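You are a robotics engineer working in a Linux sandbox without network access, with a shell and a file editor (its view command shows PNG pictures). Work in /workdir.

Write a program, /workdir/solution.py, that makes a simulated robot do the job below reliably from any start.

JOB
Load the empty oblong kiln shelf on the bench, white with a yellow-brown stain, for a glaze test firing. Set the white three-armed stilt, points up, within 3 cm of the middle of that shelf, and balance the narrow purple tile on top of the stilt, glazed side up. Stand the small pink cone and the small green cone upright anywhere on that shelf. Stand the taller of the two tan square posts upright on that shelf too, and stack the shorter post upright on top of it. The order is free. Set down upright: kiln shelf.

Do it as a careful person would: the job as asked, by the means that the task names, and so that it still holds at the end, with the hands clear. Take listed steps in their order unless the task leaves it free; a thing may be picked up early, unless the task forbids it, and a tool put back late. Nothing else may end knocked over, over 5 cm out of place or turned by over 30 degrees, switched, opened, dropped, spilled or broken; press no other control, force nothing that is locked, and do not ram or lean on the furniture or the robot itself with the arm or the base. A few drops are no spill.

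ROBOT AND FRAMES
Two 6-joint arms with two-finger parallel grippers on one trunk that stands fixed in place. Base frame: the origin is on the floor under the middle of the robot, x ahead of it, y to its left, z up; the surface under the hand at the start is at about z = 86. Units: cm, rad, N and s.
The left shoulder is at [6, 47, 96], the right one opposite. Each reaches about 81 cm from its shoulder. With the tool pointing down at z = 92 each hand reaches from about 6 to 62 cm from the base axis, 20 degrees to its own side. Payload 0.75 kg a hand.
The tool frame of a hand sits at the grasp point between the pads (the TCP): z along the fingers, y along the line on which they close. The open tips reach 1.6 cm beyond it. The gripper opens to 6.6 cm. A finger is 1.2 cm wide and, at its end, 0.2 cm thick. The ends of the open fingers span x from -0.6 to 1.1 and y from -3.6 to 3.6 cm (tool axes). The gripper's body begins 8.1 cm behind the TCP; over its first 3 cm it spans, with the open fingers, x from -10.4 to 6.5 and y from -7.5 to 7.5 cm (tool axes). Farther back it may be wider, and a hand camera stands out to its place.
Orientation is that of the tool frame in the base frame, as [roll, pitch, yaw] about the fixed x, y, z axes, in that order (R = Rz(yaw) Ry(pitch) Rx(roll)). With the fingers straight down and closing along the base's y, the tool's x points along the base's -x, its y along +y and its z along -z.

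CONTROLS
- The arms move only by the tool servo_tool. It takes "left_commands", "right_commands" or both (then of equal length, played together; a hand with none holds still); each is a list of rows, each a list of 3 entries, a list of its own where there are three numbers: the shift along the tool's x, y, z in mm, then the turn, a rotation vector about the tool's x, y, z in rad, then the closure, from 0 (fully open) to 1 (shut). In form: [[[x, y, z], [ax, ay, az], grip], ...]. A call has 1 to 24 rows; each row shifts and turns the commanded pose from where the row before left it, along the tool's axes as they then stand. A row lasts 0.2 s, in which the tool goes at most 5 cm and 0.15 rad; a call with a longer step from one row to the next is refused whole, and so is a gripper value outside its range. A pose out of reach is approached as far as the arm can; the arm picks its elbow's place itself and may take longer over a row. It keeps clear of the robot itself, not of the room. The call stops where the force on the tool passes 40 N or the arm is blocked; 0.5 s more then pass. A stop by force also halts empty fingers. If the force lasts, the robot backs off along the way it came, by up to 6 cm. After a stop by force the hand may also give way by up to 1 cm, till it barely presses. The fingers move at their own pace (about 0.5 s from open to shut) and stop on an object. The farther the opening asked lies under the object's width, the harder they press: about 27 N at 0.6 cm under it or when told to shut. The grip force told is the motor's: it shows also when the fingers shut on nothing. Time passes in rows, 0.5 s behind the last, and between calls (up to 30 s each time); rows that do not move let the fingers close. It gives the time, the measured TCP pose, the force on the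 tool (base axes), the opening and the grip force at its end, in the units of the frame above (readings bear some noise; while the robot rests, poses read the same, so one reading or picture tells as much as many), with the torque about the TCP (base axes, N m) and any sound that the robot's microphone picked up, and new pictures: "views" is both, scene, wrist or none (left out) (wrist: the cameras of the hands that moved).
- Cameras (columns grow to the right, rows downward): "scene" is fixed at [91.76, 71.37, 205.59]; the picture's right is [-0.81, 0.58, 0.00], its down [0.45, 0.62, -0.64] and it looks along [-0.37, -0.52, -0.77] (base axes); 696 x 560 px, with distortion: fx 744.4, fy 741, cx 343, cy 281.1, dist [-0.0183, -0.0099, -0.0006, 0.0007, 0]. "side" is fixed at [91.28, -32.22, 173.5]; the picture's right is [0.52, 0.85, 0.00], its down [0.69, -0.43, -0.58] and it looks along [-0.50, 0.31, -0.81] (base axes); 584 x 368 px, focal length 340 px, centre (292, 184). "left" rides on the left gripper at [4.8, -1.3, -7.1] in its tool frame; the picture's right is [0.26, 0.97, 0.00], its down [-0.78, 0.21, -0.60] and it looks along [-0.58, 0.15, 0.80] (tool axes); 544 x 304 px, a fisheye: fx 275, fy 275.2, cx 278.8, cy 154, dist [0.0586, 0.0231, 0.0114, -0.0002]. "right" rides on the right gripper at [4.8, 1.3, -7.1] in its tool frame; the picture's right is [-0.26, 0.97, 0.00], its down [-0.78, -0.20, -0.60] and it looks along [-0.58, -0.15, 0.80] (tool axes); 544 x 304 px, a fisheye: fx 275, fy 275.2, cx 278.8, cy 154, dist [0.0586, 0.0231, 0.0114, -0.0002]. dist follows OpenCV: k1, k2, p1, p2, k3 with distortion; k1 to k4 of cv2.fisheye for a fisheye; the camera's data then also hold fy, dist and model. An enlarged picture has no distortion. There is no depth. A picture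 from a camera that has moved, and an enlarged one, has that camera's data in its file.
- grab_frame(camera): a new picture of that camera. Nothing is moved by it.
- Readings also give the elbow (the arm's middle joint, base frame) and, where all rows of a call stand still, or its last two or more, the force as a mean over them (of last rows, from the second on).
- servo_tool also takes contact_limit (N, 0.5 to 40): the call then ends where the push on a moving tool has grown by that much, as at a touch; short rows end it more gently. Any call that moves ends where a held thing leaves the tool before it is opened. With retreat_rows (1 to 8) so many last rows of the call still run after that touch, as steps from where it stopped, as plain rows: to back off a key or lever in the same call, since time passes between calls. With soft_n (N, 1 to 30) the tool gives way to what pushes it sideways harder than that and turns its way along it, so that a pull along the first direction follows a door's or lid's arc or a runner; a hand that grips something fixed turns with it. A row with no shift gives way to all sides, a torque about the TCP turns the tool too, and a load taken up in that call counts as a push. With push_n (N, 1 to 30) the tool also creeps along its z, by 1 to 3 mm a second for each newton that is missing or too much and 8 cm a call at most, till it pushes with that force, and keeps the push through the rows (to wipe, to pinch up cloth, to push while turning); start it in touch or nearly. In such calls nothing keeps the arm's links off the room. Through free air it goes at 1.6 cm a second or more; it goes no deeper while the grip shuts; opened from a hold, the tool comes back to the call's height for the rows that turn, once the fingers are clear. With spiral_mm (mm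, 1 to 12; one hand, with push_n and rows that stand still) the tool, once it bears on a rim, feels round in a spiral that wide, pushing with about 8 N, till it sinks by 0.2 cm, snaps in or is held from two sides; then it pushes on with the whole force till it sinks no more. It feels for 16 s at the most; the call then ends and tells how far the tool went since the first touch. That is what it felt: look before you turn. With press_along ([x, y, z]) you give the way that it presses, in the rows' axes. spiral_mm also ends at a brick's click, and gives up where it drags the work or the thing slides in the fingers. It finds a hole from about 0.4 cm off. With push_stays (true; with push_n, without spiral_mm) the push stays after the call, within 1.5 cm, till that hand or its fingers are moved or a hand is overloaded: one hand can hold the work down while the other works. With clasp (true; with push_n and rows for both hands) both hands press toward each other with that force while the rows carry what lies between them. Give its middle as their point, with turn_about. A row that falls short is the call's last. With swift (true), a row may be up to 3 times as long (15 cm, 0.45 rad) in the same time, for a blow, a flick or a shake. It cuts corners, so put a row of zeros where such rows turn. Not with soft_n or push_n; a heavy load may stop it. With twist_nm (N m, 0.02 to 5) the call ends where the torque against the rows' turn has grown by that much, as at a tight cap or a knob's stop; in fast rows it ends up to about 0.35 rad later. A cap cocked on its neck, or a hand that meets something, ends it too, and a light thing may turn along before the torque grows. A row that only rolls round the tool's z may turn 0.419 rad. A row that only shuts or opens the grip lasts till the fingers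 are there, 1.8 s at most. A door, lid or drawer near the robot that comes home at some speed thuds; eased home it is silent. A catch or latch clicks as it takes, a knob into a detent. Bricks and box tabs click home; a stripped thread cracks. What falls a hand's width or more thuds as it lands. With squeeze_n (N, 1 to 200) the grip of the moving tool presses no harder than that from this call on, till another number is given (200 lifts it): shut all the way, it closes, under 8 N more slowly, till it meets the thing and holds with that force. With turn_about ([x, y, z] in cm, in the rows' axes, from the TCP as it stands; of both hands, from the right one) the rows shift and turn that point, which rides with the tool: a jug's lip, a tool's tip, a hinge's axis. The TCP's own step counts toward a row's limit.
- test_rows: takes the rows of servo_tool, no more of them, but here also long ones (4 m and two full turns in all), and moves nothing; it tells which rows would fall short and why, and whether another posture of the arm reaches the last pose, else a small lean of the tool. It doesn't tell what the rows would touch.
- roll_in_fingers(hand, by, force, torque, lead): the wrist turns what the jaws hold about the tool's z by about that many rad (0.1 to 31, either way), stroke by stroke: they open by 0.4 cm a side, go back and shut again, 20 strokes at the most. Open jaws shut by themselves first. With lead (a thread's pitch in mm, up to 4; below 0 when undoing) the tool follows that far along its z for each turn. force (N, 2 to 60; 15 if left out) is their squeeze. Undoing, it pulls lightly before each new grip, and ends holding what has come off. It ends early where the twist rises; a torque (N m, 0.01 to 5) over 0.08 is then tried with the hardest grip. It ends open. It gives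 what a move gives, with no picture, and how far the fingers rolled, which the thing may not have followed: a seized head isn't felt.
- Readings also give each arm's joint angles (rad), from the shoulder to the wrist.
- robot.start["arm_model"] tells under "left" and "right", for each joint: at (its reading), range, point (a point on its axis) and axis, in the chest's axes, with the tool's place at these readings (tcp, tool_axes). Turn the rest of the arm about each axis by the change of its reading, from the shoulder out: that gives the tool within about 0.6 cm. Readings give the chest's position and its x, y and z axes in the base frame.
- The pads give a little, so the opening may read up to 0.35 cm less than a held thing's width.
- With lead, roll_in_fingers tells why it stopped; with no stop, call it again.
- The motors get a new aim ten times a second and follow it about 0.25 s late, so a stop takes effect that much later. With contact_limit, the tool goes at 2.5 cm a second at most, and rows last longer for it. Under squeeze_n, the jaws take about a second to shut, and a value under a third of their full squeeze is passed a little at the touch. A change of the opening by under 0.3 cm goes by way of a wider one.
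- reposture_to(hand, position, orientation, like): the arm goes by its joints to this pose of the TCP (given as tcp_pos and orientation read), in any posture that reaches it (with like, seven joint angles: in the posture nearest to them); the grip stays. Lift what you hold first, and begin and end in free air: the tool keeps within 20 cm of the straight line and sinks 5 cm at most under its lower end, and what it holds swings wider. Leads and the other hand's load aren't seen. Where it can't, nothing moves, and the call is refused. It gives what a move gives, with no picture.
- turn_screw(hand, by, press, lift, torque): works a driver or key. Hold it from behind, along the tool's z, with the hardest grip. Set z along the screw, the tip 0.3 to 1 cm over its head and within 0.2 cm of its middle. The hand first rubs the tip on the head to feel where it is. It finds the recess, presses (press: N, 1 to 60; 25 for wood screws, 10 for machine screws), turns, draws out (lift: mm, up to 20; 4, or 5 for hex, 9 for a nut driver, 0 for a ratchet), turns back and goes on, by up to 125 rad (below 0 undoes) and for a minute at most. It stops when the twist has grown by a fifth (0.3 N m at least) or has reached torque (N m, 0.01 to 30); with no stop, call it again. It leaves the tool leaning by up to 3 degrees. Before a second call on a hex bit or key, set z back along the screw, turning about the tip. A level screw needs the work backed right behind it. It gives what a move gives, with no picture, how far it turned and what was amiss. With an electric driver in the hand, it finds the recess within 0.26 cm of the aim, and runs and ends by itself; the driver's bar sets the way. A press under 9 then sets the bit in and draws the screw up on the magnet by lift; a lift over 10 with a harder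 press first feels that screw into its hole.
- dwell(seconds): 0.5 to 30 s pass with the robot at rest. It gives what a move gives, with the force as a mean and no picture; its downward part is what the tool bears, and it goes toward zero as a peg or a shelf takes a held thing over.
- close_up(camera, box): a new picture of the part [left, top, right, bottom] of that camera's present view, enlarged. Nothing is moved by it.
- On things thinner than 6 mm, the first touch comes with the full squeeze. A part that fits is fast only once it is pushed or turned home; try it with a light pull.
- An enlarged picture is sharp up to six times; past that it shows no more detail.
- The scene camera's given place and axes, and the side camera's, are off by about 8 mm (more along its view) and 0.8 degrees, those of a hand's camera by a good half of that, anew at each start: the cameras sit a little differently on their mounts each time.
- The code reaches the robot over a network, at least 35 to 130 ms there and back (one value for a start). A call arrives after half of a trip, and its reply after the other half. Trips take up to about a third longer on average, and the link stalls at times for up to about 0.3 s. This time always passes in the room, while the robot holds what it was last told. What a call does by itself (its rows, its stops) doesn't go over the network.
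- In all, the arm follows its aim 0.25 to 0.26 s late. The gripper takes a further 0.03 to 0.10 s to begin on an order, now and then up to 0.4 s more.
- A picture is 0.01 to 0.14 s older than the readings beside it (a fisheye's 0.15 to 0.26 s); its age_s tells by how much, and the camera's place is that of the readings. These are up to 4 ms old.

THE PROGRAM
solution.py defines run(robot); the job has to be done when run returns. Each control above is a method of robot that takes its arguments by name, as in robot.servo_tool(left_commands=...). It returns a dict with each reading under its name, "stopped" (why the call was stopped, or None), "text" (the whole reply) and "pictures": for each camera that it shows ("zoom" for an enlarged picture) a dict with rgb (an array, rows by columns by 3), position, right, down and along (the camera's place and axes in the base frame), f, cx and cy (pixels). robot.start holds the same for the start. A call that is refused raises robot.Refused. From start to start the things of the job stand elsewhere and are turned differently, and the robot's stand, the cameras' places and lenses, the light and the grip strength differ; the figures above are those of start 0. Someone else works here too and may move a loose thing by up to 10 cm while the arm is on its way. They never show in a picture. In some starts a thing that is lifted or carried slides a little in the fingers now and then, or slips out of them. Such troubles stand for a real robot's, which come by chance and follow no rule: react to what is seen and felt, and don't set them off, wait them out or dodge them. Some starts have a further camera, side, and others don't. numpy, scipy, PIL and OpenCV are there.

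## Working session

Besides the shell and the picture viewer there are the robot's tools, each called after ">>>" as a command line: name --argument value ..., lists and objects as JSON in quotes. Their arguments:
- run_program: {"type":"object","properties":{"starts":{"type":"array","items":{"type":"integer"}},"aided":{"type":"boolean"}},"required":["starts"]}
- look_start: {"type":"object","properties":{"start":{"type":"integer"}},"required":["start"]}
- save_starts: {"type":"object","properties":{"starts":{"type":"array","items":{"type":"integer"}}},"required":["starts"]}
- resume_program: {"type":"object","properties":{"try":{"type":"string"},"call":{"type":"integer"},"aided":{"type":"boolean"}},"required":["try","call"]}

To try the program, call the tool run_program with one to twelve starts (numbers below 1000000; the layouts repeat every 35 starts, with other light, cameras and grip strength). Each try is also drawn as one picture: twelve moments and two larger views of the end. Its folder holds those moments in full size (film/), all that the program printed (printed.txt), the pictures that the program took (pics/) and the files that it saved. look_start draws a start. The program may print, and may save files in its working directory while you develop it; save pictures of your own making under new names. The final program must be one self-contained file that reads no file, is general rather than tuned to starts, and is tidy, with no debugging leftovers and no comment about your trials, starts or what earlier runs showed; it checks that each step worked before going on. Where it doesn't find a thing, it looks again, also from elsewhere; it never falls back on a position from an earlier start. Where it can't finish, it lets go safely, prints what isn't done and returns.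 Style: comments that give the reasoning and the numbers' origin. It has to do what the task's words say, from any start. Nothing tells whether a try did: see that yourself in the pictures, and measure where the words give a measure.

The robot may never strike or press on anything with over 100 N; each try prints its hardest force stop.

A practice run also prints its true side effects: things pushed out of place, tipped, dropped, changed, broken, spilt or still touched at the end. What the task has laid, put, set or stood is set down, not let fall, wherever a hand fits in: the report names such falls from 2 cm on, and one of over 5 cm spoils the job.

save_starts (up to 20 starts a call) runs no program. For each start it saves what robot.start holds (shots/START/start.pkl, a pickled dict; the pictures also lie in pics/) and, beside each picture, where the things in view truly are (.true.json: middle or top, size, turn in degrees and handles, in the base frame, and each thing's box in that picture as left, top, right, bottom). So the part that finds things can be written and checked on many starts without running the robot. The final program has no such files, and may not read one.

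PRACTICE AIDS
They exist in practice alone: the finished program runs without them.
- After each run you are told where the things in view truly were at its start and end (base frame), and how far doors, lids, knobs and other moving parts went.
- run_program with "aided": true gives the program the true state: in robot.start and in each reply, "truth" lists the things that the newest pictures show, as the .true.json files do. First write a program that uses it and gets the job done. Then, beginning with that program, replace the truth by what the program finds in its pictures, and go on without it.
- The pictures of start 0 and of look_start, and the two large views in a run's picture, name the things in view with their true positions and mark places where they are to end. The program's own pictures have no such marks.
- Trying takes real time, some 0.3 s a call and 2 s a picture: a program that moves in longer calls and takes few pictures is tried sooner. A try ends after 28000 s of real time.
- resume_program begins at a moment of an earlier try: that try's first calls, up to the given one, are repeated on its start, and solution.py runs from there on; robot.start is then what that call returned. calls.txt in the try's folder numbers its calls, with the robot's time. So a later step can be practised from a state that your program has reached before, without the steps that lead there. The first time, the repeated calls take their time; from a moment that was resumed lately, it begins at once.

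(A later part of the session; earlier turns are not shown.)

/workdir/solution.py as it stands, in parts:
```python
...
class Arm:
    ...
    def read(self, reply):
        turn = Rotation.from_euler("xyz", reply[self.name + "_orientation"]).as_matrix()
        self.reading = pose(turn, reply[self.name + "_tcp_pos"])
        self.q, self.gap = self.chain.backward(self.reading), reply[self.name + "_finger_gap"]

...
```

>>> run_program --starts '[6328,6365,6402,6439,6476,6513,6550,6587,6624,6661,6698,6735]'

```text
start 6328: the program ran to its end; ended at 448 s after 299 calls; force stops 0; side effects: none; picture: runs/037_start6328/film.png
truly, at the start (base frame, cm): kiln stilt middle [26.4, -6.6, 87.2], turned -170.0 degrees; half kiln shelf top [63.7, -22.6, 88.2], turned -92.0 degrees; liner tile middle [30.4, -21.3, 86.5], turned -22.0 degrees; firing cone middle [31.6, -37.8, 87.1], turned -170.0 degrees; guard cone middle [44.5, -46.4, 87.1], turned -152.0 degrees; kiln post middle [40.4, 13.2, 91.1], turned -163.0 degrees; short kiln post middle [32.4, 15.3, 88.5], turned 178.0 degrees; firing cone tip middle [31.5, -37.8, 89.5], turned to 0.0 degrees (shut 0.0, open 95.0); guard cone tip middle [44.4, -46.5, 89.5], turned to 0.0 degrees (shut 0.0, open 95.0); kitchen scale tare button middle [54.4, 59.5, 87.9], slid to -0.0 (shut 0.0, open 0.2); square tile middle [57.0, 47.0, 86.5], turned -96.0 degrees
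truly, at the end (base frame, cm): kiln stilt middle [63.3, -22.9, 89.4], turned -136.0 degrees; half kiln shelf top [63.7, -22.6, 88.2], turned -92.0 degrees; liner tile middle [63.7, -22.0, 89.9], turned 13.0 degrees; firing cone middle [56.2, -39.8, 89.3], turned 179.0 degrees; guard cone middle [70.0, -42.0, 89.3], turned -89.0 degrees; kiln post middle [55.6, -1.4, 93.3], turned 135.0 degrees; short kiln post middle [55.7, -1.3, 100.9], turned 135.0 degrees
truly, parts that move: firing cone tip turns from 0 (shut) to 95 (open) degrees: 0 at the start, 0 to 0 on the way, 0 at the end; guard cone tip turns from 0 (shut) to 95 (open) degrees: 0 at the start, 0 to 0 on the way, 0 at the end; kitchen scale tare button slides from 0 (shut) to 2 (open) mm: -0 at the start, -0 to -0 on the way, -0 at the end
The shelf is loaded.

start 6365: the program ran to its end; ended at 462 s after 295 calls; force stops 0; side effects: none; picture: runs/037_start6365/film.png
truly, at the start (base frame, cm): kiln stilt middle [27.2, 5.2, 87.2], turned 168.0 degrees; half kiln shelf top [54.6, 11.4, 88.2], turned -76.0 degrees; liner tile middle [32.9, -5.0, 86.5], turned -90.0 degrees; firing cone middle [26.9, -10.5, 87.1], turned 157.0 degrees; guard cone middle [25.2, -31.6, 87.1], turned 108.0 degrees; kiln post middle [31.5, 22.3, 91.1], turned 148.0 degrees; short kiln post middle [26.1, 33.5, 88.5], turned 1.0 degrees; firing cone tip middle [26.8, -10.5, 89.5], turned to 0.0 degrees (shut 0.0, open 95.0); guard cone tip middle [25.2, -31.5, 89.5], turned to 0.0 degrees (shut 0.0, open 95.0); half kiln shelf middle [54.6, 11.4, 87.1], turned -76.0 degrees
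truly, at the end (base frame, cm): kiln stilt middle [54.1, 11.5, 89.4], turned 165.0 degrees; half kiln shelf top [54.6, 11.4, 88.2], turned -76.0 degrees; liner tile middle [54.8, 11.7, 89.9], turned -45.0 degrees; firing cone middle [51.4, -11.0, 89.3], turned 120.0 degrees; guard cone middle [49.3, -2.5, 89.3], turned 30.0 degrees; kiln post middle [42.9, 28.1, 93.3], turned 150.0 degrees; short kiln post middle [42.9, 28.0, 100.9], turned -31.0 degrees; kitchen scale tare button middle [54.4, 79.5, 87.9], slid to -0.0 (shut 0.0, open 0.2)
truly, parts that move: firing cone tip turns from 0 (shut) to 95 (open) degrees: 0 at the start, 0 to 0 on the way, 0 at the end; guard cone tip turns from 0 (shut) to 95 (open) degrees: 0 at the start, 0 to 0 on the way, 0 at the end; kitchen scale tare button slides from 0 (shut) to 2 (open) mm: -0 at the start, -0 to -0 on the way, -0 at the end
Looking again, as the tall post has shifted in the fingers.
The shelf is loaded.

start 6402: the program ran to its end; ended at 505 s after 319 calls; force stops 0; side effects: none; picture: runs/037_start6402/film.png
truly, at the start (base frame, cm): kiln stilt middle [32.3, 8.6, 87.2], turned -61.0 degrees; half kiln shelf top [64.9, 16.6, 88.2], turned 69.0 degrees; liner tile middle [32.4, -0.2, 86.5], turned -21.0 degrees; firing cone middle [25.9, -7.8, 87.1], turned -166.0 degrees; guard cone middle [38.8, -19.3, 87.1], turned 22.0 degrees; kiln post middle [31.2, 28.1, 91.1], turned -97.0 degrees; short kiln post middle [30.2, 35.5, 88.5], turned 138.0 degrees; firing cone tip middle [25.8, -7.8, 89.5], turned to 0.0 degrees (shut 0.0, open 95.0); guard cone tip middle [38.9, -19.3, 89.5], turned to 0.0 degrees (shut 0.0, open 95.0)
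truly, at the end (base frame, cm): kiln stilt middle [64.1, 16.4, 89.4], turned -104.0 degrees; half kiln shelf top [64.9, 16.6, 88.2], turned 69.0 degrees; liner tile middle [64.1, 16.6, 89.9], turned -13.0 degrees; firing cone middle [51.2, 5.2, 89.3], turned -133.0 degrees; guard cone middle [59.2, -3.6, 89.3], turned 135.0 degrees; kiln post middle [64.6, 35.3, 93.3], turned -14.0 degrees; short kiln post middle [64.5, 35.3, 100.9], turned -104.0 degrees; kitchen scale tare button middle [54.4, 69.5, 87.9], slid to -0.0 (shut 0.0, open 0.2)
truly, parts that move: firing cone tip turns from 0 (shut) to 95 (open) degrees: 0 at the start, 0 to 0 on the way, 0 at the end; guard cone tip turns from 0 (shut) to 95 (open) degrees: 0 at the start, 0 to 0 on the way, 0 at the end; kitchen scale tare button slides from 0 (shut) to 2 (open) mm: -0 at the start, -0 to -0 on the way, -0 at the end
Looking again, as the tile is not where it was.
Looking again, as the short post has shifted in the fingers.
The shelf is loaded.

start 6439: the program ran to its end; ended at 467 s after 298 calls; force stops 0; side effects: none; picture: runs/037_start6439/film.png
truly, at the start (base frame, cm): kiln stilt middle [31.6, 7.0, 87.2], turned -109.0 degrees; half kiln shelf top [52.6, 7.4, 88.2], turned 87.0 degrees; liner tile middle [30.2, -6.1, 86.5], turned -110.0 degrees; firing cone middle [25.2, -24.0, 87.1], turned 66.0 degrees; guard cone middle [35.5, -24.8, 87.1], turned 121.0 degrees; kiln post middle [28.5, 19.0, 91.1], turned -124.0 degrees; short kiln post middle [29.1, 41.9, 88.5], turned -103.0 degrees; firing cone tip middle [25.3, -23.9, 89.5], turned to 0.0 degrees (shut 0.0, open 95.0); guard cone tip middle [35.5, -24.8, 89.5], turned to 0.0 degrees (shut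 0.0, open 95.0); half kiln shelf middle [52.6, 7.4, 87.1], turned 87.0 degrees
truly, at the end (base frame, cm): kiln stilt middle [53.2, 7.6, 89.4], turned 30.0 degrees; half kiln shelf top [52.6, 7.4, 88.2], turned 87.0 degrees; liner tile middle [53.1, 7.4, 89.9], turned -60.0 degrees; firing cone middle [44.7, -11.4, 89.3], turned 43.0 degrees; guard cone middle [58.6, -12.1, 89.3], turned 30.0 degrees; kiln post middle [46.8, 26.9, 93.3], turned -120.0 degrees; short kiln post middle [46.9, 26.8, 100.9], turned -121.0 degrees
truly, parts that move: firing cone tip turns from 0 (shut) to 95 (open) degrees: 0 at the start, 0 to 0 on the way, 0 at the end; guard cone tip turns from 0 (shut) to 95 (open) degrees: 0 at the start, 0 to 0 on the way, 0 at the end
Looking again, as the green cone is not where it was.
The shelf is loaded.

start 6476: the program ran to its end; ended at 416 s after 287 calls; force stops 0; side effects: none; picture: runs/037_start6476/film.png
truly, at the start (base frame, cm): kiln stilt middle [29.1, 19.0, 87.2], turned 2.0 degrees; half kiln shelf top [53.3, 13.3, 88.2], turned -88.0 degrees; liner tile middle [27.0, -0.4, 86.5], turned 92.0 degrees; firing cone middle [28.7, -15.6, 87.1], turned 47.0 degrees; guard cone middle [35.7, -26.4, 87.1], turned -45.0 degrees; kiln post middle [32.1, 32.3, 91.1], turned -27.0 degrees; short kiln post middle [37.2, 43.0, 88.5], turned 96.0 degrees; guard cone tip middle [35.8, -26.5, 89.5], turned to 0.0 degrees (shut 0.0, open 95.0); half kiln shelf middle [53.3, 13.3, 87.1], turned -88.0 degrees; firing cone tip middle [28.8, -15.5, 89.5], turned to 0.0 degrees (shut 0.0, open 95.0)
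truly, at the end (base frame, cm): kiln stilt middle [53.1, 12.6, 89.4], turned -104.0 degrees; half kiln shelf top [53.3, 13.3, 88.2], turned -88.0 degrees; liner tile middle [53.2, 12.6, 89.9], turned 166.0 degrees; firing cone middle [45.2, -8.1, 89.3], turned 45.0 degrees; guard cone middle [59.3, -7.4, 89.3], turned 30.0 degrees; kiln post middle [45.7, 30.7, 93.3], turned -15.0 degrees; short kiln post middle [45.7, 30.6, 100.9], turned 74.0 degrees
truly, parts that move: guard cone tip turns from 0 (shut) to 95 (open) degrees: 0 at the start, 0 to 0 on the way, 0 at the end; firing cone tip turns from 0 (shut) to 95 (open) degrees: 0 at the start, 0 to 0 on the way, 0 at the end; kitchen scale tare button slides from 0 (shut) to 2 (open) mm: -0 at the start, -0 to -0 on the way, -0 at the end
The shelf is loaded.

start 6513: the program ran to its end; ended at 475 s after 296 calls; force stops 0; side effects: none; picture: runs/037_start6513/film.png
truly, at the start (base frame, cm): kiln stilt middle [25.9, 5.8, 87.2], turned 67.0 degrees; half kiln shelf top [58.7, 5.2, 88.2], turned -77.0 degrees; liner tile middle [29.6, -2.8, 86.5], turned -19.0 degrees; firing cone middle [26.2, -12.8, 87.1], turned 76.0 degrees; guard cone middle [36.1, -32.2, 87.1], turned 51.0 degrees; kiln post middle [29.8, 14.2, 91.1], turned 73.0 degrees; short kiln post middle [26.1, 24.7, 88.5], turned -12.0 degrees; firing cone tip middle [26.2, -12.7, 89.5], turned to 0.0 degrees (shut 0.0, open 95.0); guard cone tip middle [36.1, -32.1, 89.5], turned to 0.0 degrees (shut 0.0, open 95.0); half kiln shelf middle [58.7, 5.2, 87.1], turned -77.0 degrees
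truly, at the end (base frame, cm): kiln stilt middle [58.9, 5.5, 89.4], turned 1.0 degrees; half kiln shelf top [58.7, 5.2, 88.2], turned -77.0 degrees; liner tile middle [58.1, 5.1, 89.9], turned -29.0 degrees; firing cone middle [56.5, -15.1, 89.3], turned 30.0 degrees; guard cone middle [53.1, -8.7, 89.3], turned 30.0 degrees; kiln post middle [47.7, 22.3, 93.3], turned 61.0 degrees; short kiln post middle [47.8, 22.4, 100.9], turned -30.0 degrees
truly, parts that move: firing cone tip turns from 0 (shut) to 95 (open) degrees: 0 at the start, 0 to 0 on the way, 0 at the end; guard cone tip turns from 0 (shut) to 95 (open) degrees: 0 at the start, 0 to 0 on the way, 0 at the end
Looking again, as the tile is not where it was.
The shelf is loaded.

start 6550: the program ran to its end; ended at 434 s after 283 calls; force stops 0; side effects: none; picture: runs/037_start6550/film.png
truly, at the start (base frame, cm): kiln stilt middle [30.8, 8.9, 87.2], turned -112.0 degrees; half kiln shelf top [63.0, 10.3, 88.2], turned 73.0 degrees; liner tile middle [38.8, 2.8, 86.5], turned -92.0 degrees; firing cone middle [26.4, -9.2, 87.1], turned 142.0 degrees; guard cone middle [40.0, -21.6, 87.1], turned 174.0 degrees; kiln post middle [28.4, 20.7, 91.1], turned 61.0 degrees; short kiln post middle [44.6, 46.0, 88.5], turned 148.0 degrees; firing cone tip middle [26.3, -9.2, 89.5], turned to 0.0 degrees (shut 0.0, open 95.0); guard cone tip middle [39.9, -21.6, 89.5], turned to 0.0 degrees (shut 0.0, open 95.0); half kiln shelf middle [63.0, 10.3, 87.1], turned 73.0 degrees
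truly, at the end (base frame, cm): kiln stilt middle [62.9, 10.7, 89.4], turned 15.0 degrees; half kiln shelf top [63.0, 10.3, 88.2], turned 73.0 degrees; liner tile middle [62.3, 10.1, 89.9], turned -15.0 degrees; firing cone middle [48.8, -7.2, 89.3], turned 134.0 degrees; guard cone middle [60.4, -10.8, 89.3], turned -135.0 degrees; kiln post middle [61.4, 29.0, 93.3], turned 74.0 degrees; short kiln post middle [61.3, 29.0, 100.9], turned 166.0 degrees; kitchen scale tare button middle [54.4, 79.5, 87.9], slid to -0.0 (shut 0.0, open 0.2)
truly, parts that move: firing cone tip turns from 0 (shut) to 95 (open) degrees: 0 at the start, 0 to 0 on the way, 0 at the end; guard cone tip turns from 0 (shut) to 95 (open) degrees: 0 at the start, 0 to 0 on the way, 0 at the end; kitchen scale tare button slides from 0 (shut) to 2 (open) mm: -0 at the start, -0 to -0 on the way, -0 at the end
The shelf is loaded.

start 6587: the program ran to its end; ended at 422 s after 274 calls; force stops 0; side effects: none; picture: runs/037_start6587/film.png
truly, at the start (base frame, cm): kiln stilt middle [34.5, -14.9, 87.2], turned 69.0 degrees; half kiln shelf top [64.5, -14.5, 88.2], turned -72.0 degrees; liner tile middle [42.0, -22.4, 86.5], turned -87.0 degrees; firing cone middle [32.0, -46.8, 87.1], turned 103.0 degrees; guard cone middle [29.8, -40.2, 87.1], turned -110.0 degrees; kiln post middle [35.0, 7.3, 91.1], turned 19.0 degrees; short kiln post middle [39.6, 16.3, 88.5], turned -136.0 degrees; guard cone tip middle [29.8, -40.3, 89.5], turned to 0.0 degrees (shut 0.0, open 95.0); firing cone tip middle [32.0, -46.7, 89.5], turned to 0.0 degrees (shut 0.0, open 95.0); square tile middle [57.0, 47.0, 86.5], turned -96.0 degrees; kitchen scale tare button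 middle [54.4, 59.5, 87.9], slid to -0.0 (shut 0.0, open 0.2); kitchen scale middle [63.0, 65.0, 86.9], turned -90.0 degrees; sponge middle [71.0, 45.0, 87.6]; half kiln shelf middle [64.5, -14.5, 87.1], turned -72.0 degrees
truly, at the end (base frame, cm): kiln stilt middle [63.7, -14.1, 89.4], turned 104.0 degrees; half kiln shelf top [64.5, -14.5, 88.2], turned -72.0 degrees; liner tile middle [63.8, -14.2, 89.9], turned -166.0 degrees; firing cone middle [63.4, -33.2, 89.3], turned 15.0 degrees; guard cone middle [52.9, -1.6, 89.3], turned -136.0 degrees; kiln post middle [57.8, 5.4, 93.3], turned -46.0 degrees; short kiln post middle [57.7, 5.3, 100.9], turned -45.0 degrees; kitchen scale tare button middle [54.4, 59.5, 87.9], slid to -0.0 (shut 0.0, open 0.2)
truly, parts that move: guard cone tip turns from 0 (shut) to 95 (open) degrees: 0 at the start, 0 to 0 on the way, 0 at the end; firing cone tip turns from 0 (shut) to 95 (open) degrees: 0 at the start, 0 to 0 on the way, 0 at the end; kitchen scale tare button slides from 0 (shut) to 2 (open) mm: -0 at the start, -0 to -0 on the way, -0 at the end; second kiln isolator lever turns from -40 (shut) to 40 (open) degrees: 40 at the start, 40 to 40 on the way, 40 at the end
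The shelf is loaded.

start 6624: the program ran to its end; ended at 463 s after 283 calls; force stops 0; side effects: none; picture: runs/037_start6624/film.png
truly, at the start (base frame, cm): kiln stilt middle [37.1, -12.4, 87.2], turned -5.0 degrees; half kiln shelf top [74.0, -15.9, 88.2], turned 64.0 degrees; liner tile middle [33.4, -29.3, 86.5], turned -23.0 degrees; firing cone middle [28.5, -18.6, 87.1], turned -53.0 degrees; guard cone middle [29.9, -43.9, 87.1], turned 8.0 degrees; kiln post middle [36.6, -0.1, 91.1], turned -47.0 degrees; short kiln post middle [35.4, 13.3, 88.5], turned 43.0 degrees; guard cone tip middle [30.0, -43.9, 89.5], turned to 0.0 degrees (shut 0.0, open 95.0); firing cone tip middle [28.5, -18.7, 89.5], turned to 0.0 degrees (shut 0.0, open 95.0); kitchen scale tare button middle [54.4, 59.5, 87.9], slid to -0.0 (shut 0.0, open 0.2); square tile middle [57.0, 47.0, 86.5], turned -96.0 degrees
truly, at the end (base frame, cm): kiln stilt middle [72.7, -17.3, 89.4], turned -90.0 degrees; half kiln shelf top [74.0, -15.9, 88.2], turned 64.0 degrees; liner tile middle [72.6, -17.3, 89.9], turned 180.0 degrees; firing cone middle [59.2, -30.0, 89.3], turned -76.0 degrees; guard cone middle [71.8, -36.2, 89.3], turned 105.0 degrees; kiln post middle [68.0, -28.5, 93.3], turned -75.0 degrees; short kiln post middle [68.1, -28.3, 100.9], turned 15.0 degrees; kitchen scale tare button middle [54.4, 59.5, 87.9], slid to -0.0 (shut 0.0, open 0.2)
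truly, parts that move: guard cone tip turns from 0 (shut) to 95 (open) degrees: 0 at the start, 0 to 0 on the way, 0 at the end; firing cone tip turns from 0 (shut) to 95 (open) degrees: 0 at the start, 0 to 0 on the way, 0 at the end; kitchen scale tare button slides from 0 (shut) to 2 (open) mm: -0 at the start, -0 to -0 on the way, -0 at the end; second kiln isolator lever turns from -40 (shut) to 40 (open) degrees: 40 at the start, 40 to 40 on the way, 40 at the end
The shelf is loaded.

start 6661: the program ran to its end; ended at 508 s after 312 calls; force stops 0; side effects: none; picture: runs/037_start6661/film.png
truly, at the start (base frame, cm): kiln stilt middle [40.0, -2.7, 87.2], turned -9.0 degrees; half kiln shelf top [70.6, -10.2, 88.2], turned 106.0 degrees; liner tile middle [46.0, -26.3, 86.5], turned 83.0 degrees; firing cone middle [31.1, -19.4, 87.1], turned -50.0 degrees; guard cone middle [45.4, -45.9, 87.1], turned -141.0 degrees; kiln post middle [32.2, 14.2, 91.1], turned -45.0 degrees; short kiln post middle [42.5, 24.2, 88.5], turned -119.0 degrees; firing cone tip middle [31.2, -19.5, 89.5], turned to 0.0 degrees (shut 0.0, open 95.0); guard cone tip middle [45.3, -45.9, 89.5], turned to 0.0 degrees (shut 0.0, open 95.0)
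truly, at the end (base frame, cm): kiln stilt middle [69.7, -10.3, 89.4], turned 30.0 degrees; half kiln shelf top [70.6, -10.2, 88.2], turned 106.0 degrees; liner tile middle [69.2, -11.1, 89.9], turned -1.0 degrees; firing cone middle [68.7, -28.9, 89.3], turned 14.0 degrees; guard cone middle [57.9, 2.5, 89.3], turned -46.0 degrees; kiln post middle [63.3, 9.6, 93.3], turned 60.0 degrees; short kiln post middle [63.2, 9.6, 100.9], turned -30.0 degrees
truly, parts that move: firing cone tip turns from 0 (shut) to 95 (open) degrees: 0 at the start, 0 to 0 on the way, 0 at the end; guard cone tip turns from 0 (shut) to 95 (open) degrees: 0 at the start, 0 to 0 on the way, 0 at the end; kitchen scale tare button slides from 0 (shut) to 2 (open) mm: -0 at the start, -0 to -0 on the way, -0 at the end
Looking again, as the short post is not where it was.
The shelf is loaded.

start 6698: the program ran to its end; ended at 412 s after 276 calls; force stops 0; side effects: none; picture: runs/037_start6698/film.png
truly, at the start (base frame, cm): kiln stilt middle [42.9, 21.5, 87.2], turned -95.0 degrees; half kiln shelf top [62.2, 24.9, 88.2], turned 95.0 degrees; liner tile middle [34.3, 11.4, 86.5], turned -34.0 degrees; firing cone middle [29.5, -0.7, 87.1], turned -125.0 degrees; guard cone middle [31.4, -21.8, 87.1], turned 128.0 degrees; kiln post middle [29.6, 34.9, 91.1], turned -174.0 degrees; short kiln post middle [32.6, 42.2, 88.5], turned -118.0 degrees; guard cone tip middle [31.4, -21.7, 89.5], turned to 0.0 degrees (shut 0.0, open 95.0); half kiln shelf middle [62.2, 24.9, 87.1], turned 95.0 degrees
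truly, at the end (base frame, cm): kiln stilt middle [62.2, 24.2, 89.4], turned -105.0 degrees; half kiln shelf top [62.2, 24.9, 88.2], turned 95.0 degrees; liner tile middle [62.2, 24.4, 89.9], turned -14.0 degrees; firing cone middle [53.8, 41.8, 89.3], turned 0.0 degrees; guard cone middle [55.4, 3.4, 89.3], turned -136.0 degrees; kiln post middle [62.2, 44.1, 93.3], turned -179.0 degrees; short kiln post middle [62.3, 44.2, 100.9], turned -88.0 degrees
truly, parts that move: guard cone tip turns from 0 (shut) to 95 (open) degrees: 0 at the start, 0 to 0 on the way, 0 at the end; firing cone tip turns from 0 (shut) to 95 (open) degrees: 0 at the start, 0 to 0 on the way, 0 at the end
The shelf is loaded.

start 6735: the program ran to its end; ended at 439 s after 281 calls; force stops 0; side effects: none; picture: runs/037_start6735/film.png
truly, at the start (base frame, cm): kiln stilt middle [25.9, 16.9, 87.2], turned 12.0 degrees; half kiln shelf top [68.3, 4.6, 88.2], turned 95.0 degrees; liner tile middle [30.9, 1.2, 86.5], turned 8.0 degrees; firing cone middle [32.7, -11.8, 87.1], turned 24.0 degrees; guard cone middle [32.9, -28.0, 87.1], turned 114.0 degrees; kiln post middle [47.4, 27.6, 91.1], turned 123.0 degrees; short kiln post middle [30.5, 31.0, 88.5], turned 160.0 degrees; firing cone tip middle [32.8, -11.7, 89.5], turned to 0.0 degrees (shut 0.0, open 95.0); guard cone tip middle [32.8, -27.9, 89.5], turned to 0.0 degrees (shut 0.0, open 95.0)
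truly, at the end (base frame, cm): kiln stilt middle [67.3, 5.6, 89.4], turned 135.0 degrees; half kiln shelf top [68.3, 4.6, 88.2], turned 95.0 degrees; liner tile middle [67.6, 4.7, 89.9], turned -16.0 degrees; firing cone middle [61.6, -17.2, 89.3], turned 30.0 degrees; guard cone middle [60.7, -8.2, 89.3], turned 29.0 degrees; kiln post middle [57.8, 24.7, 93.3], turned 150.0 degrees; short kiln post middle [57.7, 24.7, 100.9], turned 150.0 degrees
truly, parts that move: firing cone tip turns from 0 (shut) to 95 (open) degrees: 0 at the start, 0 to 0 on the way, 0 at the end; guard cone tip turns from 0 (shut) to 95 (open) degrees: 0 at the start, 0 to 0 on the way, 0 at the end; second kiln isolator lever turns from -40 (shut) to 40 (open) degrees: 40 at the start, 40 to 40 on the way, 40 at the end
The shelf is loaded.
```

```bash
cd /workdir; md5sum solution.py
```

```text
0cdb153343d3ead03e5351b9acb1d78e  solution.py
```

>>> run_program --starts '[6772,6809,6846,6883,6920,6957,6994,7031,7068,7105,7142]'

```text
start 6772: the program ran to its end; ended at 478 s after 300 calls; force stops 0; side effects: none; picture: runs/038_start6772/film.png
truly, at the start (base frame, cm): kiln stilt middle [37.7, 6.0, 87.2], turned -131.0 degrees; half kiln shelf top [65.0, 18.0, 88.2], turned -109.0 degrees; liner tile middle [40.8, -9.4, 86.5], turned -99.0 degrees; firing cone middle [29.6, -1.7, 87.1], turned 94.0 degrees; guard cone middle [44.8, -27.1, 87.1], turned 13.0 degrees; kiln post middle [31.7, 18.7, 91.1], turned 79.0 degrees; short kiln post middle [40.0, 34.7, 88.5], turned -161.0 degrees; firing cone tip middle [29.6, -1.6, 89.5], turned to 0.0 degrees (shut 0.0, open 95.0); guard cone tip middle [44.9, -27.1, 89.5], turned to 0.0 degrees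 (shut 0.0, open 95.0); half kiln shelf middle [65.0, 18.0, 87.1], turned -109.0 degrees
truly, at the end (base frame, cm): kiln stilt middle [65.5, 18.1, 89.4], turned -16.0 degrees; half kiln shelf top [65.0, 18.0, 88.2], turned -109.0 degrees; liner tile middle [64.7, 18.1, 89.9], turned -45.0 degrees; firing cone middle [53.3, 5.4, 89.3], turned 135.0 degrees; guard cone middle [61.7, -3.1, 89.3], turned 134.0 degrees; kiln post middle [62.3, 37.4, 93.3], turned 74.0 degrees; short kiln post middle [62.4, 37.5, 100.9], turned -104.0 degrees; kitchen scale tare button middle [54.4, 69.5, 87.9], slid to -0.0 (shut 0.0, open 0.2)
truly, parts that move: firing cone tip turns from 0 (shut) to 95 (open) degrees: 0 at the start, 0 to 0 on the way, 0 at the end; guard cone tip turns from 0 (shut) to 95 (open) degrees: 0 at the start, 0 to 0 on the way, 0 at the end; kitchen scale tare button slides from 0 (shut) to 2 (open) mm: -0 at the start, -0 to -0 on the way, -0 at the end
The shelf is loaded.

start 6809: the program ran to its end; ended at 439 s after 281 calls; force stops 0; side effects: none; picture: runs/038_start6809/film.png
truly, at the start (base frame, cm): kiln stilt middle [34.9, 24.3, 87.2], turned 59.0 degrees; half kiln shelf top [59.4, 25.3, 88.2], turned -87.0 degrees; liner tile middle [40.1, 2.0, 86.5], turned -83.0 degrees; firing cone middle [25.1, 15.6, 87.1], turned 167.0 degrees; guard cone middle [37.0, -12.4, 87.1], turned 82.0 degrees; kiln post middle [39.0, 36.8, 91.1], turned 169.0 degrees; short kiln post middle [36.6, 47.1, 88.5], turned 81.0 degrees; square tile middle [57.0, 62.0, 86.5], turned -96.0 degrees; half kiln shelf middle [59.4, 25.3, 87.1], turned -87.0 degrees; firing cone tip middle [25.0, 15.6, 89.5], turned to 0.0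 degrees (shut 0.0, open 95.0); sponge middle [71.0, 60.0, 87.6]; guard cone tip middle [37.1, -12.3, 89.5], turned to 0.0 degrees (shut 0.0, open 95.0)
truly, at the end (base frame, cm): kiln stilt middle [59.9, 25.7, 89.4], turned 31.0 degrees; half kiln shelf top [59.4, 25.3, 88.2], turned -87.0 degrees; liner tile middle [59.4, 24.9, 89.9], turned 1.0 degrees; firing cone middle [51.6, 42.3, 89.3], turned 164.0 degrees; guard cone middle [55.3, 5.9, 89.3], turned 122.0 degrees; kiln post middle [60.2, 44.4, 93.3], turned -180.0 degrees; short kiln post middle [60.4, 44.3, 100.9], turned 91.0 degrees
truly, parts that move: firing cone tip turns from 0 (shut) to 95 (open) degrees: 0 at the start, 0 to 0 on the way, 0 at the end; guard cone tip turns from 0 (shut) to 95 (open) degrees: 0 at the start, 0 to 0 on the way, 0 at the end; dial turns from 0 (shut) to 355 (open) degrees: 0 at the start, 0 to 0 on the way, 0 at the end
The shelf is loaded.

start 6846: the program ran to its end; ended at 414 s after 275 calls; force stops 0; side effects: none; picture: runs/038_start6846/film.png
truly, at the start (base frame, cm): kiln stilt middle [35.3, 26.0, 87.2], turned 128.0 degrees; half kiln shelf top [63.8, 21.6, 88.2], turned 74.0 degrees; liner tile middle [31.8, 8.7, 86.5], turned 133.0 degrees; firing cone middle [24.6, -9.1, 87.1], turned 26.0 degrees; guard cone middle [46.9, -17.2, 87.1], turned 28.0 degrees; kiln post middle [29.2, 37.8, 91.1], turned -20.0 degrees; short kiln post middle [36.2, 47.7, 88.5], turned -85.0 degrees; firing cone tip middle [24.7, -9.0, 89.5], turned to 0.0 degrees (shut 0.0, open 95.0); guard cone tip middle [47.0, -17.1, 89.5], turned to 0.0 degrees (shut 0.0, open 95.0); half kiln shelf middle [63.8, 21.6, 87.1], turned 74.0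 degrees; square tile middle [57.0, 72.0, 86.5], turned -96.0 degrees
truly, at the end (base frame, cm): kiln stilt middle [64.2, 22.0, 89.4], turned 60.0 degrees; half kiln shelf top [63.8, 21.6, 88.2], turned 74.0 degrees; liner tile middle [64.1, 22.0, 89.9], turned 150.0 degrees; firing cone middle [51.7, 5.0, 89.3], turned 45.0 degrees; guard cone middle [59.8, 0.8, 89.3], turned 135.0 degrees; kiln post middle [59.6, 39.1, 93.3], turned -16.0 degrees; short kiln post middle [59.5, 39.1, 100.9], turned -105.0 degrees
truly, parts that move: firing cone tip turns from 0 (shut) to 95 (open) degrees: 0 at the start, 0 to 0 on the way, 0 at the end; guard cone tip turns from 0 (shut) to 95 (open) degrees: 0 at the start, 0 to 0 on the way, 0 at the end; kitchen scale tare button slides from 0 (shut) to 2 (open) mm: -0 at the start, -0 to -0 on the way, -0 at the end
The shelf is loaded.

start 6883: the program ran to its end; ended at 408 s after 271 calls; force stops 0; side effects: none; picture: runs/038_start6883/film.png
truly, at the start (base frame, cm): kiln stilt middle [39.8, -6.4, 87.2], turned -97.0 degrees; half kiln shelf top [63.7, -13.8, 88.2], turned 87.0 degrees; liner tile middle [35.6, -14.0, 86.5], turned 172.0 degrees; firing cone middle [25.6, -42.4, 87.1], turned -137.0 degrees; guard cone middle [39.8, -49.6, 87.1], turned 180.0 degrees; kiln post middle [31.2, 3.3, 91.1], turned -80.0 degrees; short kiln post middle [40.2, 19.0, 88.5], turned -156.0 degrees; firing cone tip middle [25.5, -42.5, 89.5], turned to 0.0 degrees (shut 0.0, open 95.0); square tile middle [57.0, 57.0, 86.5], turned -96.0 degrees; guard cone tip middle [39.7, -49.6, 89.5], turned to 0.0 degrees (shut 0.0, open 95.0); sponge middle [71.0, 55.0, 87.6]; half kiln shelf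 middle [63.7, -13.8, 87.1], turned 87.0 degrees; kitchen scale middle [63.0, 75.0, 86.9], turned -90.0 degrees
truly, at the end (base frame, cm): kiln stilt middle [63.1, -13.9, 89.4], turned -164.0 degrees; half kiln shelf top [63.7, -13.8, 88.2], turned 87.0 degrees; liner tile middle [64.1, -14.1, 89.9], turned -135.0 degrees; firing cone middle [55.6, -32.6, 89.3], turned 179.0 degrees; guard cone middle [69.8, -33.4, 89.3], turned 90.0 degrees; kiln post middle [56.3, 7.6, 93.3], turned -30.0 degrees; short kiln post middle [56.3, 7.5, 100.9], turned 150.0 degrees
truly, parts that move: firing cone tip turns from 0 (shut) to 95 (open) degrees: 0 at the start, 0 to 0 on the way, 0 at the end; guard cone tip turns from 0 (shut) to 95 (open) degrees: 0 at the start, 0 to 0 on the way, 0 at the end; kitchen scale tare button slides from 0 (shut) to 2 (open) mm: -0 at the start, -0 to -0 on the way, -0 at the end
The shelf is loaded.

start 6920: the program ran to its end; ended at 433 s after 278 calls; force stops 0; side effects: none; picture: runs/038_start6920/film.png
truly, at the start (base frame, cm): kiln stilt middle [32.0, -6.4, 87.2], turned 128.0 degrees; half kiln shelf top [63.4, -22.2, 88.2], turned 74.0 degrees; liner tile middle [31.2, -18.9, 86.5], turned 29.0 degrees; firing cone middle [34.4, -29.5, 87.1], turned 93.0 degrees; guard cone middle [25.9, -39.4, 87.1], turned 77.0 degrees; kiln post middle [43.4, 14.7, 91.1], turned 158.0 degrees; short kiln post middle [25.7, 19.2, 88.5], turned 38.0 degrees; firing cone tip middle [34.4, -29.4, 89.5], turned to 0.0 degrees (shut 0.0, open 95.0); guard cone tip middle [25.9, -39.3, 89.5], turned to 0.0 degrees (shut 0.0, open 95.0); square tile middle [57.0, 57.0, 86.5], turned -96.0 degrees; kitchen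 scale tare button middle [54.4, 69.5, 87.9], slid to -0.0 (shut 0.0, open 0.2); sponge middle [71.0, 55.0, 87.6]; half kiln shelf middle [63.4, -22.2, 87.1], turned 74.0 degrees; kitchen scale middle [63.0, 75.0, 86.9], turned -90.0 degrees
truly, at the end (base frame, cm): kiln stilt middle [63.7, -21.7, 89.4], turned 60.0 degrees; half kiln shelf top [63.4, -22.2, 88.2], turned 74.0 degrees; liner tile middle [63.6, -22.8, 89.9], turned 30.0 degrees; firing cone middle [51.9, -37.1, 89.3], turned 15.0 degrees; guard cone middle [63.7, -40.4, 89.3], turned 15.0 degrees; kiln post middle [60.7, -6.7, 93.3], turned 136.0 degrees; short kiln post middle [60.9, -6.5, 100.9], turned 45.0 degrees; kitchen scale tare button middle [54.4, 69.5, 87.9], slid to -0.0 (shut 0.0, open 0.2)
truly, parts that move: firing cone tip turns from 0 (shut) to 95 (open) degrees: 0 at the start, 0 to 0 on the way, 0 at the end; guard cone tip turns from 0 (shut) to 95 (open) degrees: 0 at the start, 0 to 0 on the way, 0 at the end; kitchen scale tare button slides from 0 (shut) to 2 (open) mm: -0 at the start, -0 to -0 on the way, -0 at the end
The shelf is loaded.

start 6957: the program ran to its end; ended at 439 s after 273 calls; force stops 0; side effects: none; picture: runs/038_start6957/film.png
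truly, at the start (base frame, cm): kiln stilt middle [31.3, 2.1, 87.2], turned -99.0 degrees; half kiln shelf top [61.9, -11.9, 88.2], turned 67.0 degrees; liner tile middle [31.1, -15.9, 86.5], turned -82.0 degrees; firing cone middle [25.2, -12.9, 87.1], turned 50.0 degrees; guard cone middle [34.9, -39.0, 87.1], turned 55.0 degrees; kiln post middle [25.6, 13.4, 91.1], turned -71.0 degrees; short kiln post middle [34.6, 27.5, 88.5], turned 69.0 degrees; firing cone tip middle [25.3, -12.8, 89.5], turned to 0.0 degrees (shut 0.0, open 95.0); guard cone tip middle [34.9, -38.9, 89.5], turned to 0.0 degrees (shut 0.0, open 95.0); half kiln shelf middle [61.9, -11.9, 87.1], turned 67.0 degrees
truly, at the end (base frame, cm): kiln stilt middle [60.6, -12.6, 89.4], turned -134.0 degrees; half kiln shelf top [61.9, -11.9, 88.2], turned 67.0 degrees; liner tile middle [60.9, -11.5, 89.9], turned -165.0 degrees; firing cone middle [48.7, -25.1, 89.3], turned 29.0 degrees; guard cone middle [59.1, -31.6, 89.3], turned 16.0 degrees; kiln post middle [62.1, 10.8, 93.3], turned -119.0 degrees; short kiln post middle [62.2, 11.0, 100.9], turned -29.0 degrees; kitchen scale tare button middle [54.4, 69.5, 87.9], slid to -0.0 (shut 0.0, open 0.2)
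truly, parts that move: firing cone tip turns from 0 (shut) to 95 (open) degrees: 0 at the start, 0 to 0 on the way, 0 at the end; guard cone tip turns from 0 (shut) to 95 (open) degrees: 0 at the start, 0 to 0 on the way, 0 at the end; kitchen scale tare button slides from 0 (shut) to 2 (open) mm: -0 at the start, -0 to -0 on the way, -0 at the end
The shelf is loaded.

start 6994: the program ran to its end; ended at 489 s after 328 calls; force stops 0; side effects: none; picture: runs/038_start6994/film.png
truly, at the start (base frame, cm): kiln stilt middle [29.2, 22.8, 87.2], turned 179.0 degrees; half kiln shelf top [70.6, 6.7, 88.2], turned 92.0 degrees; liner tile middle [38.8, -0.1, 86.5], turned -64.0 degrees; firing cone middle [30.0, -18.5, 87.1], turned 83.0 degrees; guard cone middle [40.9, -25.1, 87.1], turned 108.0 degrees; kiln post middle [49.8, 23.8, 91.1], turned 163.0 degrees; short kiln post middle [36.3, 39.4, 88.5], turned -17.0 degrees; firing cone tip middle [30.0, -18.4, 89.5], turned to 0.0 degrees (shut 0.0, open 95.0); guard cone tip middle [40.9, -25.0, 89.5], turned to 0.0 degrees (shut 0.0, open 95.0)
truly, at the end (base frame, cm): kiln stilt middle [69.6, 7.5, 89.4], turned 166.0 degrees; half kiln shelf top [70.6, 6.7, 88.2], turned 92.0 degrees; liner tile middle [70.7, 7.8, 89.9], turned -45.0 degrees; firing cone middle [62.8, -14.6, 89.3], turned 121.0 degrees; guard cone middle [62.5, -6.0, 89.3], turned -165.0 degrees; kiln post middle [62.9, 25.7, 93.3], turned 166.0 degrees; short kiln post middle [63.0, 25.6, 100.9], turned -104.0 degrees
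truly, parts that move: firing cone tip turns from 0 (shut) to 95 (open) degrees: 0 at the start, 0 to 0 on the way, 0 at the end; guard cone tip turns from 0 (shut) to 95 (open) degrees: 0 at the start, 0 to 0 on the way, 0 at the end; kitchen scale tare button slides from 0 (shut) to 2 (open) mm: -0 at the start, -0 to -0 on the way, -0 at the end
The shelf is loaded.

start 7031: the program ran to its end; ended at 448 s after 284 calls; force stops 0; side effects: none; picture: runs/038_start7031/film.png
truly, at the start (base frame, cm): kiln stilt middle [34.8, 20.0, 87.2], turned 23.0 degrees; half kiln shelf top [65.5, 13.6, 88.2], turned -115.0 degrees; liner tile middle [34.5, 10.4, 86.5], turned 4.0 degrees; firing cone middle [36.2, 4.7, 87.1], turned 41.0 degrees; guard cone middle [34.8, -20.9, 87.1], turned -103.0 degrees; kiln post middle [28.5, 29.8, 91.1], turned 34.0 degrees; short kiln post middle [30.7, 47.5, 88.5], turned -97.0 degrees; firing cone tip middle [36.3, 4.8, 89.5], turned to 0.0 degrees (shut 0.0, open 95.0); guard cone tip middle [34.8, -21.0, 89.5], turned to 0.0 degrees (shut 0.0, open 95.0)
truly, at the end (base frame, cm): kiln stilt middle [64.5, 14.0, 89.4], turned 166.0 degrees; half kiln shelf top [65.5, 13.6, 88.2], turned -115.0 degrees; liner tile middle [65.6, 14.5, 89.9], turned -44.0 degrees; firing cone middle [51.2, -0.8, 89.3], turned 46.0 degrees; guard cone middle [59.9, -6.8, 89.3], turned -135.0 degrees; kiln post middle [64.3, 31.6, 93.3], turned 76.0 degrees; short kiln post middle [64.5, 31.6, 100.9], turned 169.0 degrees
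truly, parts that move: firing cone tip turns from 0 (shut) to 95 (open) degrees: 0 at the start, 0 to 0 on the way, 0 at the end; guard cone tip turns from 0 (shut) to 95 (open) degrees: 0 at the start, 0 to 0 on the way, 0 at the end
The shelf is loaded.

start 7068: the program ran to its end; ended at 463 s after 299 calls; force stops 0; side effects: none; picture: runs/038_start7068/film.png
truly, at the start (base frame, cm): kiln stilt middle [32.4, 8.0, 87.2], turned -43.0 degrees; half kiln shelf top [59.6, 4.8, 88.2], turned -89.0 degrees; liner tile middle [40.8, -4.1, 86.5], turned 80.0 degrees; firing cone middle [30.3, -2.9, 87.1], turned 90.0 degrees; guard cone middle [34.2, -28.7, 87.1], turned 7.0 degrees; kiln post middle [41.8, 12.9, 91.1], turned 164.0 degrees; short kiln post middle [38.6, 37.7, 88.5], turned 35.0 degrees; firing cone tip middle [30.3, -2.8, 89.5], turned to 0.0 degrees (shut 0.0, open 95.0); guard cone tip middle [34.3, -28.6, 89.5], turned to 0.0 degrees (shut 0.0, open 95.0); half kiln shelf middle [59.6, 4.8, 87.1], turned -89.0 degrees
truly, at the end (base frame, cm): kiln stilt middle [59.4, 4.3, 89.4], turned -105.0 degrees; half kiln shelf top [59.6, 4.8, 88.2], turned -89.0 degrees; liner tile middle [59.4, 5.3, 89.9], turned 45.0 degrees; firing cone middle [53.1, -12.7, 89.3], turned 29.0 degrees; guard cone middle [61.8, -16.0, 89.3], turned -46.0 degrees; kiln post middle [52.3, 22.1, 93.3], turned 150.0 degrees; short kiln post middle [52.3, 22.2, 100.9], turned -31.0 degrees
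truly, parts that move: firing cone tip turns from 0 (shut) to 95 (open) degrees: 0 at the start, 0 to 0 on the way, 0 at the end; guard cone tip turns from 0 (shut) to 95 (open) degrees: 0 at the start, 0 to 0 on the way, 0 at the end; kitchen scale tare button slides from 0 (shut) to 2 (open) mm: -0 at the start, -0 to -0 on the way, -0 at the end
The shelf is loaded.

start 7105: the program ran to its end; ended at 485 s after 313 calls; force stops 0; side effects: none; picture: runs/038_start7105/film.png
truly, at the start (base frame, cm): kiln stilt middle [26.6, 17.0, 87.2], turned -104.0 degrees; half kiln shelf top [61.6, 11.2, 88.2], turned 107.0 degrees; liner tile middle [33.8, -0.8, 86.5], turned -39.0 degrees; firing cone middle [24.5, -21.2, 87.1], turned -86.0 degrees; guard cone middle [29.4, -21.8, 87.1], turned -25.0 degrees; kiln post middle [34.7, 14.9, 91.1], turned 2.0 degrees; short kiln post middle [38.9, 39.4, 88.5], turned -13.0 degrees; firing cone tip middle [24.5, -21.3, 89.5], turned to 0.0 degrees (shut 0.0, open 95.0); guard cone tip middle [29.5, -21.9, 89.5], turned to 0.0 degrees (shut 0.0, open 95.0); half kiln shelf middle [61.6, 11.2, 87.1], turned 107.0 degrees
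truly, at the end (base frame, cm): kiln stilt middle [61.4, 11.7, 89.4], turned 134.0 degrees; half kiln shelf top [61.6, 11.2, 88.2], turned 107.0 degrees; liner tile middle [61.6, 10.8, 89.9], turned -15.0 degrees; firing cone middle [59.3, -11.4, 89.3], turned -61.0 degrees; guard cone middle [56.7, -3.1, 89.3], turned 29.0 degrees; kiln post middle [49.8, 26.1, 93.3], turned 74.0 degrees; short kiln post middle [49.8, 26.1, 100.9], turned -18.0 degrees; kitchen scale tare button middle [54.4, 69.5, 87.9], slid to -0.0 (shut 0.0, open 0.2)
truly, parts that move: firing cone tip turns from 0 (shut) to 95 (open) degrees: 0 at the start, 0 to 0 on the way, 0 at the end; guard cone tip turns from 0 (shut) to 95 (open) degrees: 0 at the start, 0 to 0 on the way, 0 at the end; kitchen scale tare button slides from 0 (shut) to 2 (open) mm: -0 at the start, -0 to -0 on the way, -0 at the end
The shelf is loaded.

start 7142: the program ran to its end; ended at 451 s after 289 calls; force stops 0; side effects: none; picture: runs/038_start7142/film.png
truly, at the start (base frame, cm): kiln stilt middle [28.7, -5.3, 87.2], turned 61.0 degrees; half kiln shelf top [67.6, -21.7, 88.2], turned 88.0 degrees; liner tile middle [39.4, -28.8, 86.5], turned -140.0 degrees; firing cone middle [28.0, -21.2, 87.1], turned -97.0 degrees; guard cone middle [32.7, -39.1, 87.1], turned 85.0 degrees; kiln post middle [33.8, 8.9, 91.1], turned -164.0 degrees; short kiln post middle [27.3, 9.6, 88.5], turned -85.0 degrees; guard cone tip middle [32.7, -39.0, 89.5], turned to 0.0 degrees (shut 0.0, open 95.0); firing cone tip middle [27.9, -21.3, 89.5], turned to 0.0 degrees (shut 0.0, open 95.0); half kiln shelf middle [67.6, -21.7, 87.1], turned 88.0 degrees
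truly, at the end (base frame, cm): kiln stilt middle [68.4, -21.7, 89.4], turned -15.0 degrees; half kiln shelf top [67.6, -21.7, 88.2], turned 88.0 degrees; liner tile middle [67.6, -21.0, 89.9], turned 16.0 degrees; firing cone middle [59.9, -39.0, 89.3], turned -165.0 degrees; guard cone middle [70.4, -42.8, 89.3], turned 16.0 degrees; kiln post middle [59.7, -5.6, 93.3], turned -135.0 degrees; short kiln post middle [59.7, -5.6, 100.9], turned -135.0 degrees
truly, parts that move: guard cone tip turns from 0 (shut) to 95 (open) degrees: 0 at the start, 0 to 0 on the way, 0 at the end; firing cone tip turns from 0 (shut) to 95 (open) degrees: 0 at the start, 0 to 0 on the way, 0 at the end; kitchen scale tare button slides from 0 (shut) to 2 (open) mm: -0 at the start, -0 to -0 on the way, -0 at the end; second kiln isolator lever turns from -40 (shut) to 40 (open) degrees: 40 at the start, 40 to 40 on the way, 40 at the end
The shelf is loaded.
```

```bash
cd /workdir && md5sum solution.py keep/solution_035.py && wc -l solution.py && python3 -c "import ast;ast.parse(open('solution.py').read());print('parses')" && grep -nE "open\(|pickle|np\.load|imwrite|truth|\.save\(" solution.py | head; ls runs | tail -40
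```

```text
0cdb153343d3ead03e5351b9acb1d78e  solution.py
0cdb153343d3ead03e5351b9acb1d78e  keep/solution_035.py
2312 solution.py
parses
034_start5699
034_start5736
034_start5773
034_start5810
034_start5847
035_start5884
035_start5921
035_start5958
035_start5995
035_start6032
035_start6069
035_start6106
035_start6143
035_start6180
035_start6217
035_start6254
035_start6291
037_start6328
037_start6365
037_start6402
037_start6439
037_start6476
037_start6513
037_start6550
037_start6587
037_start6624
037_start6661
037_start6698
037_start6735
038_start6772
038_start6809
038_start6846
038_start6883
038_start6920
038_start6957
038_start6994
038_start7031
038_start7068
038_start7105
038_start7142
```

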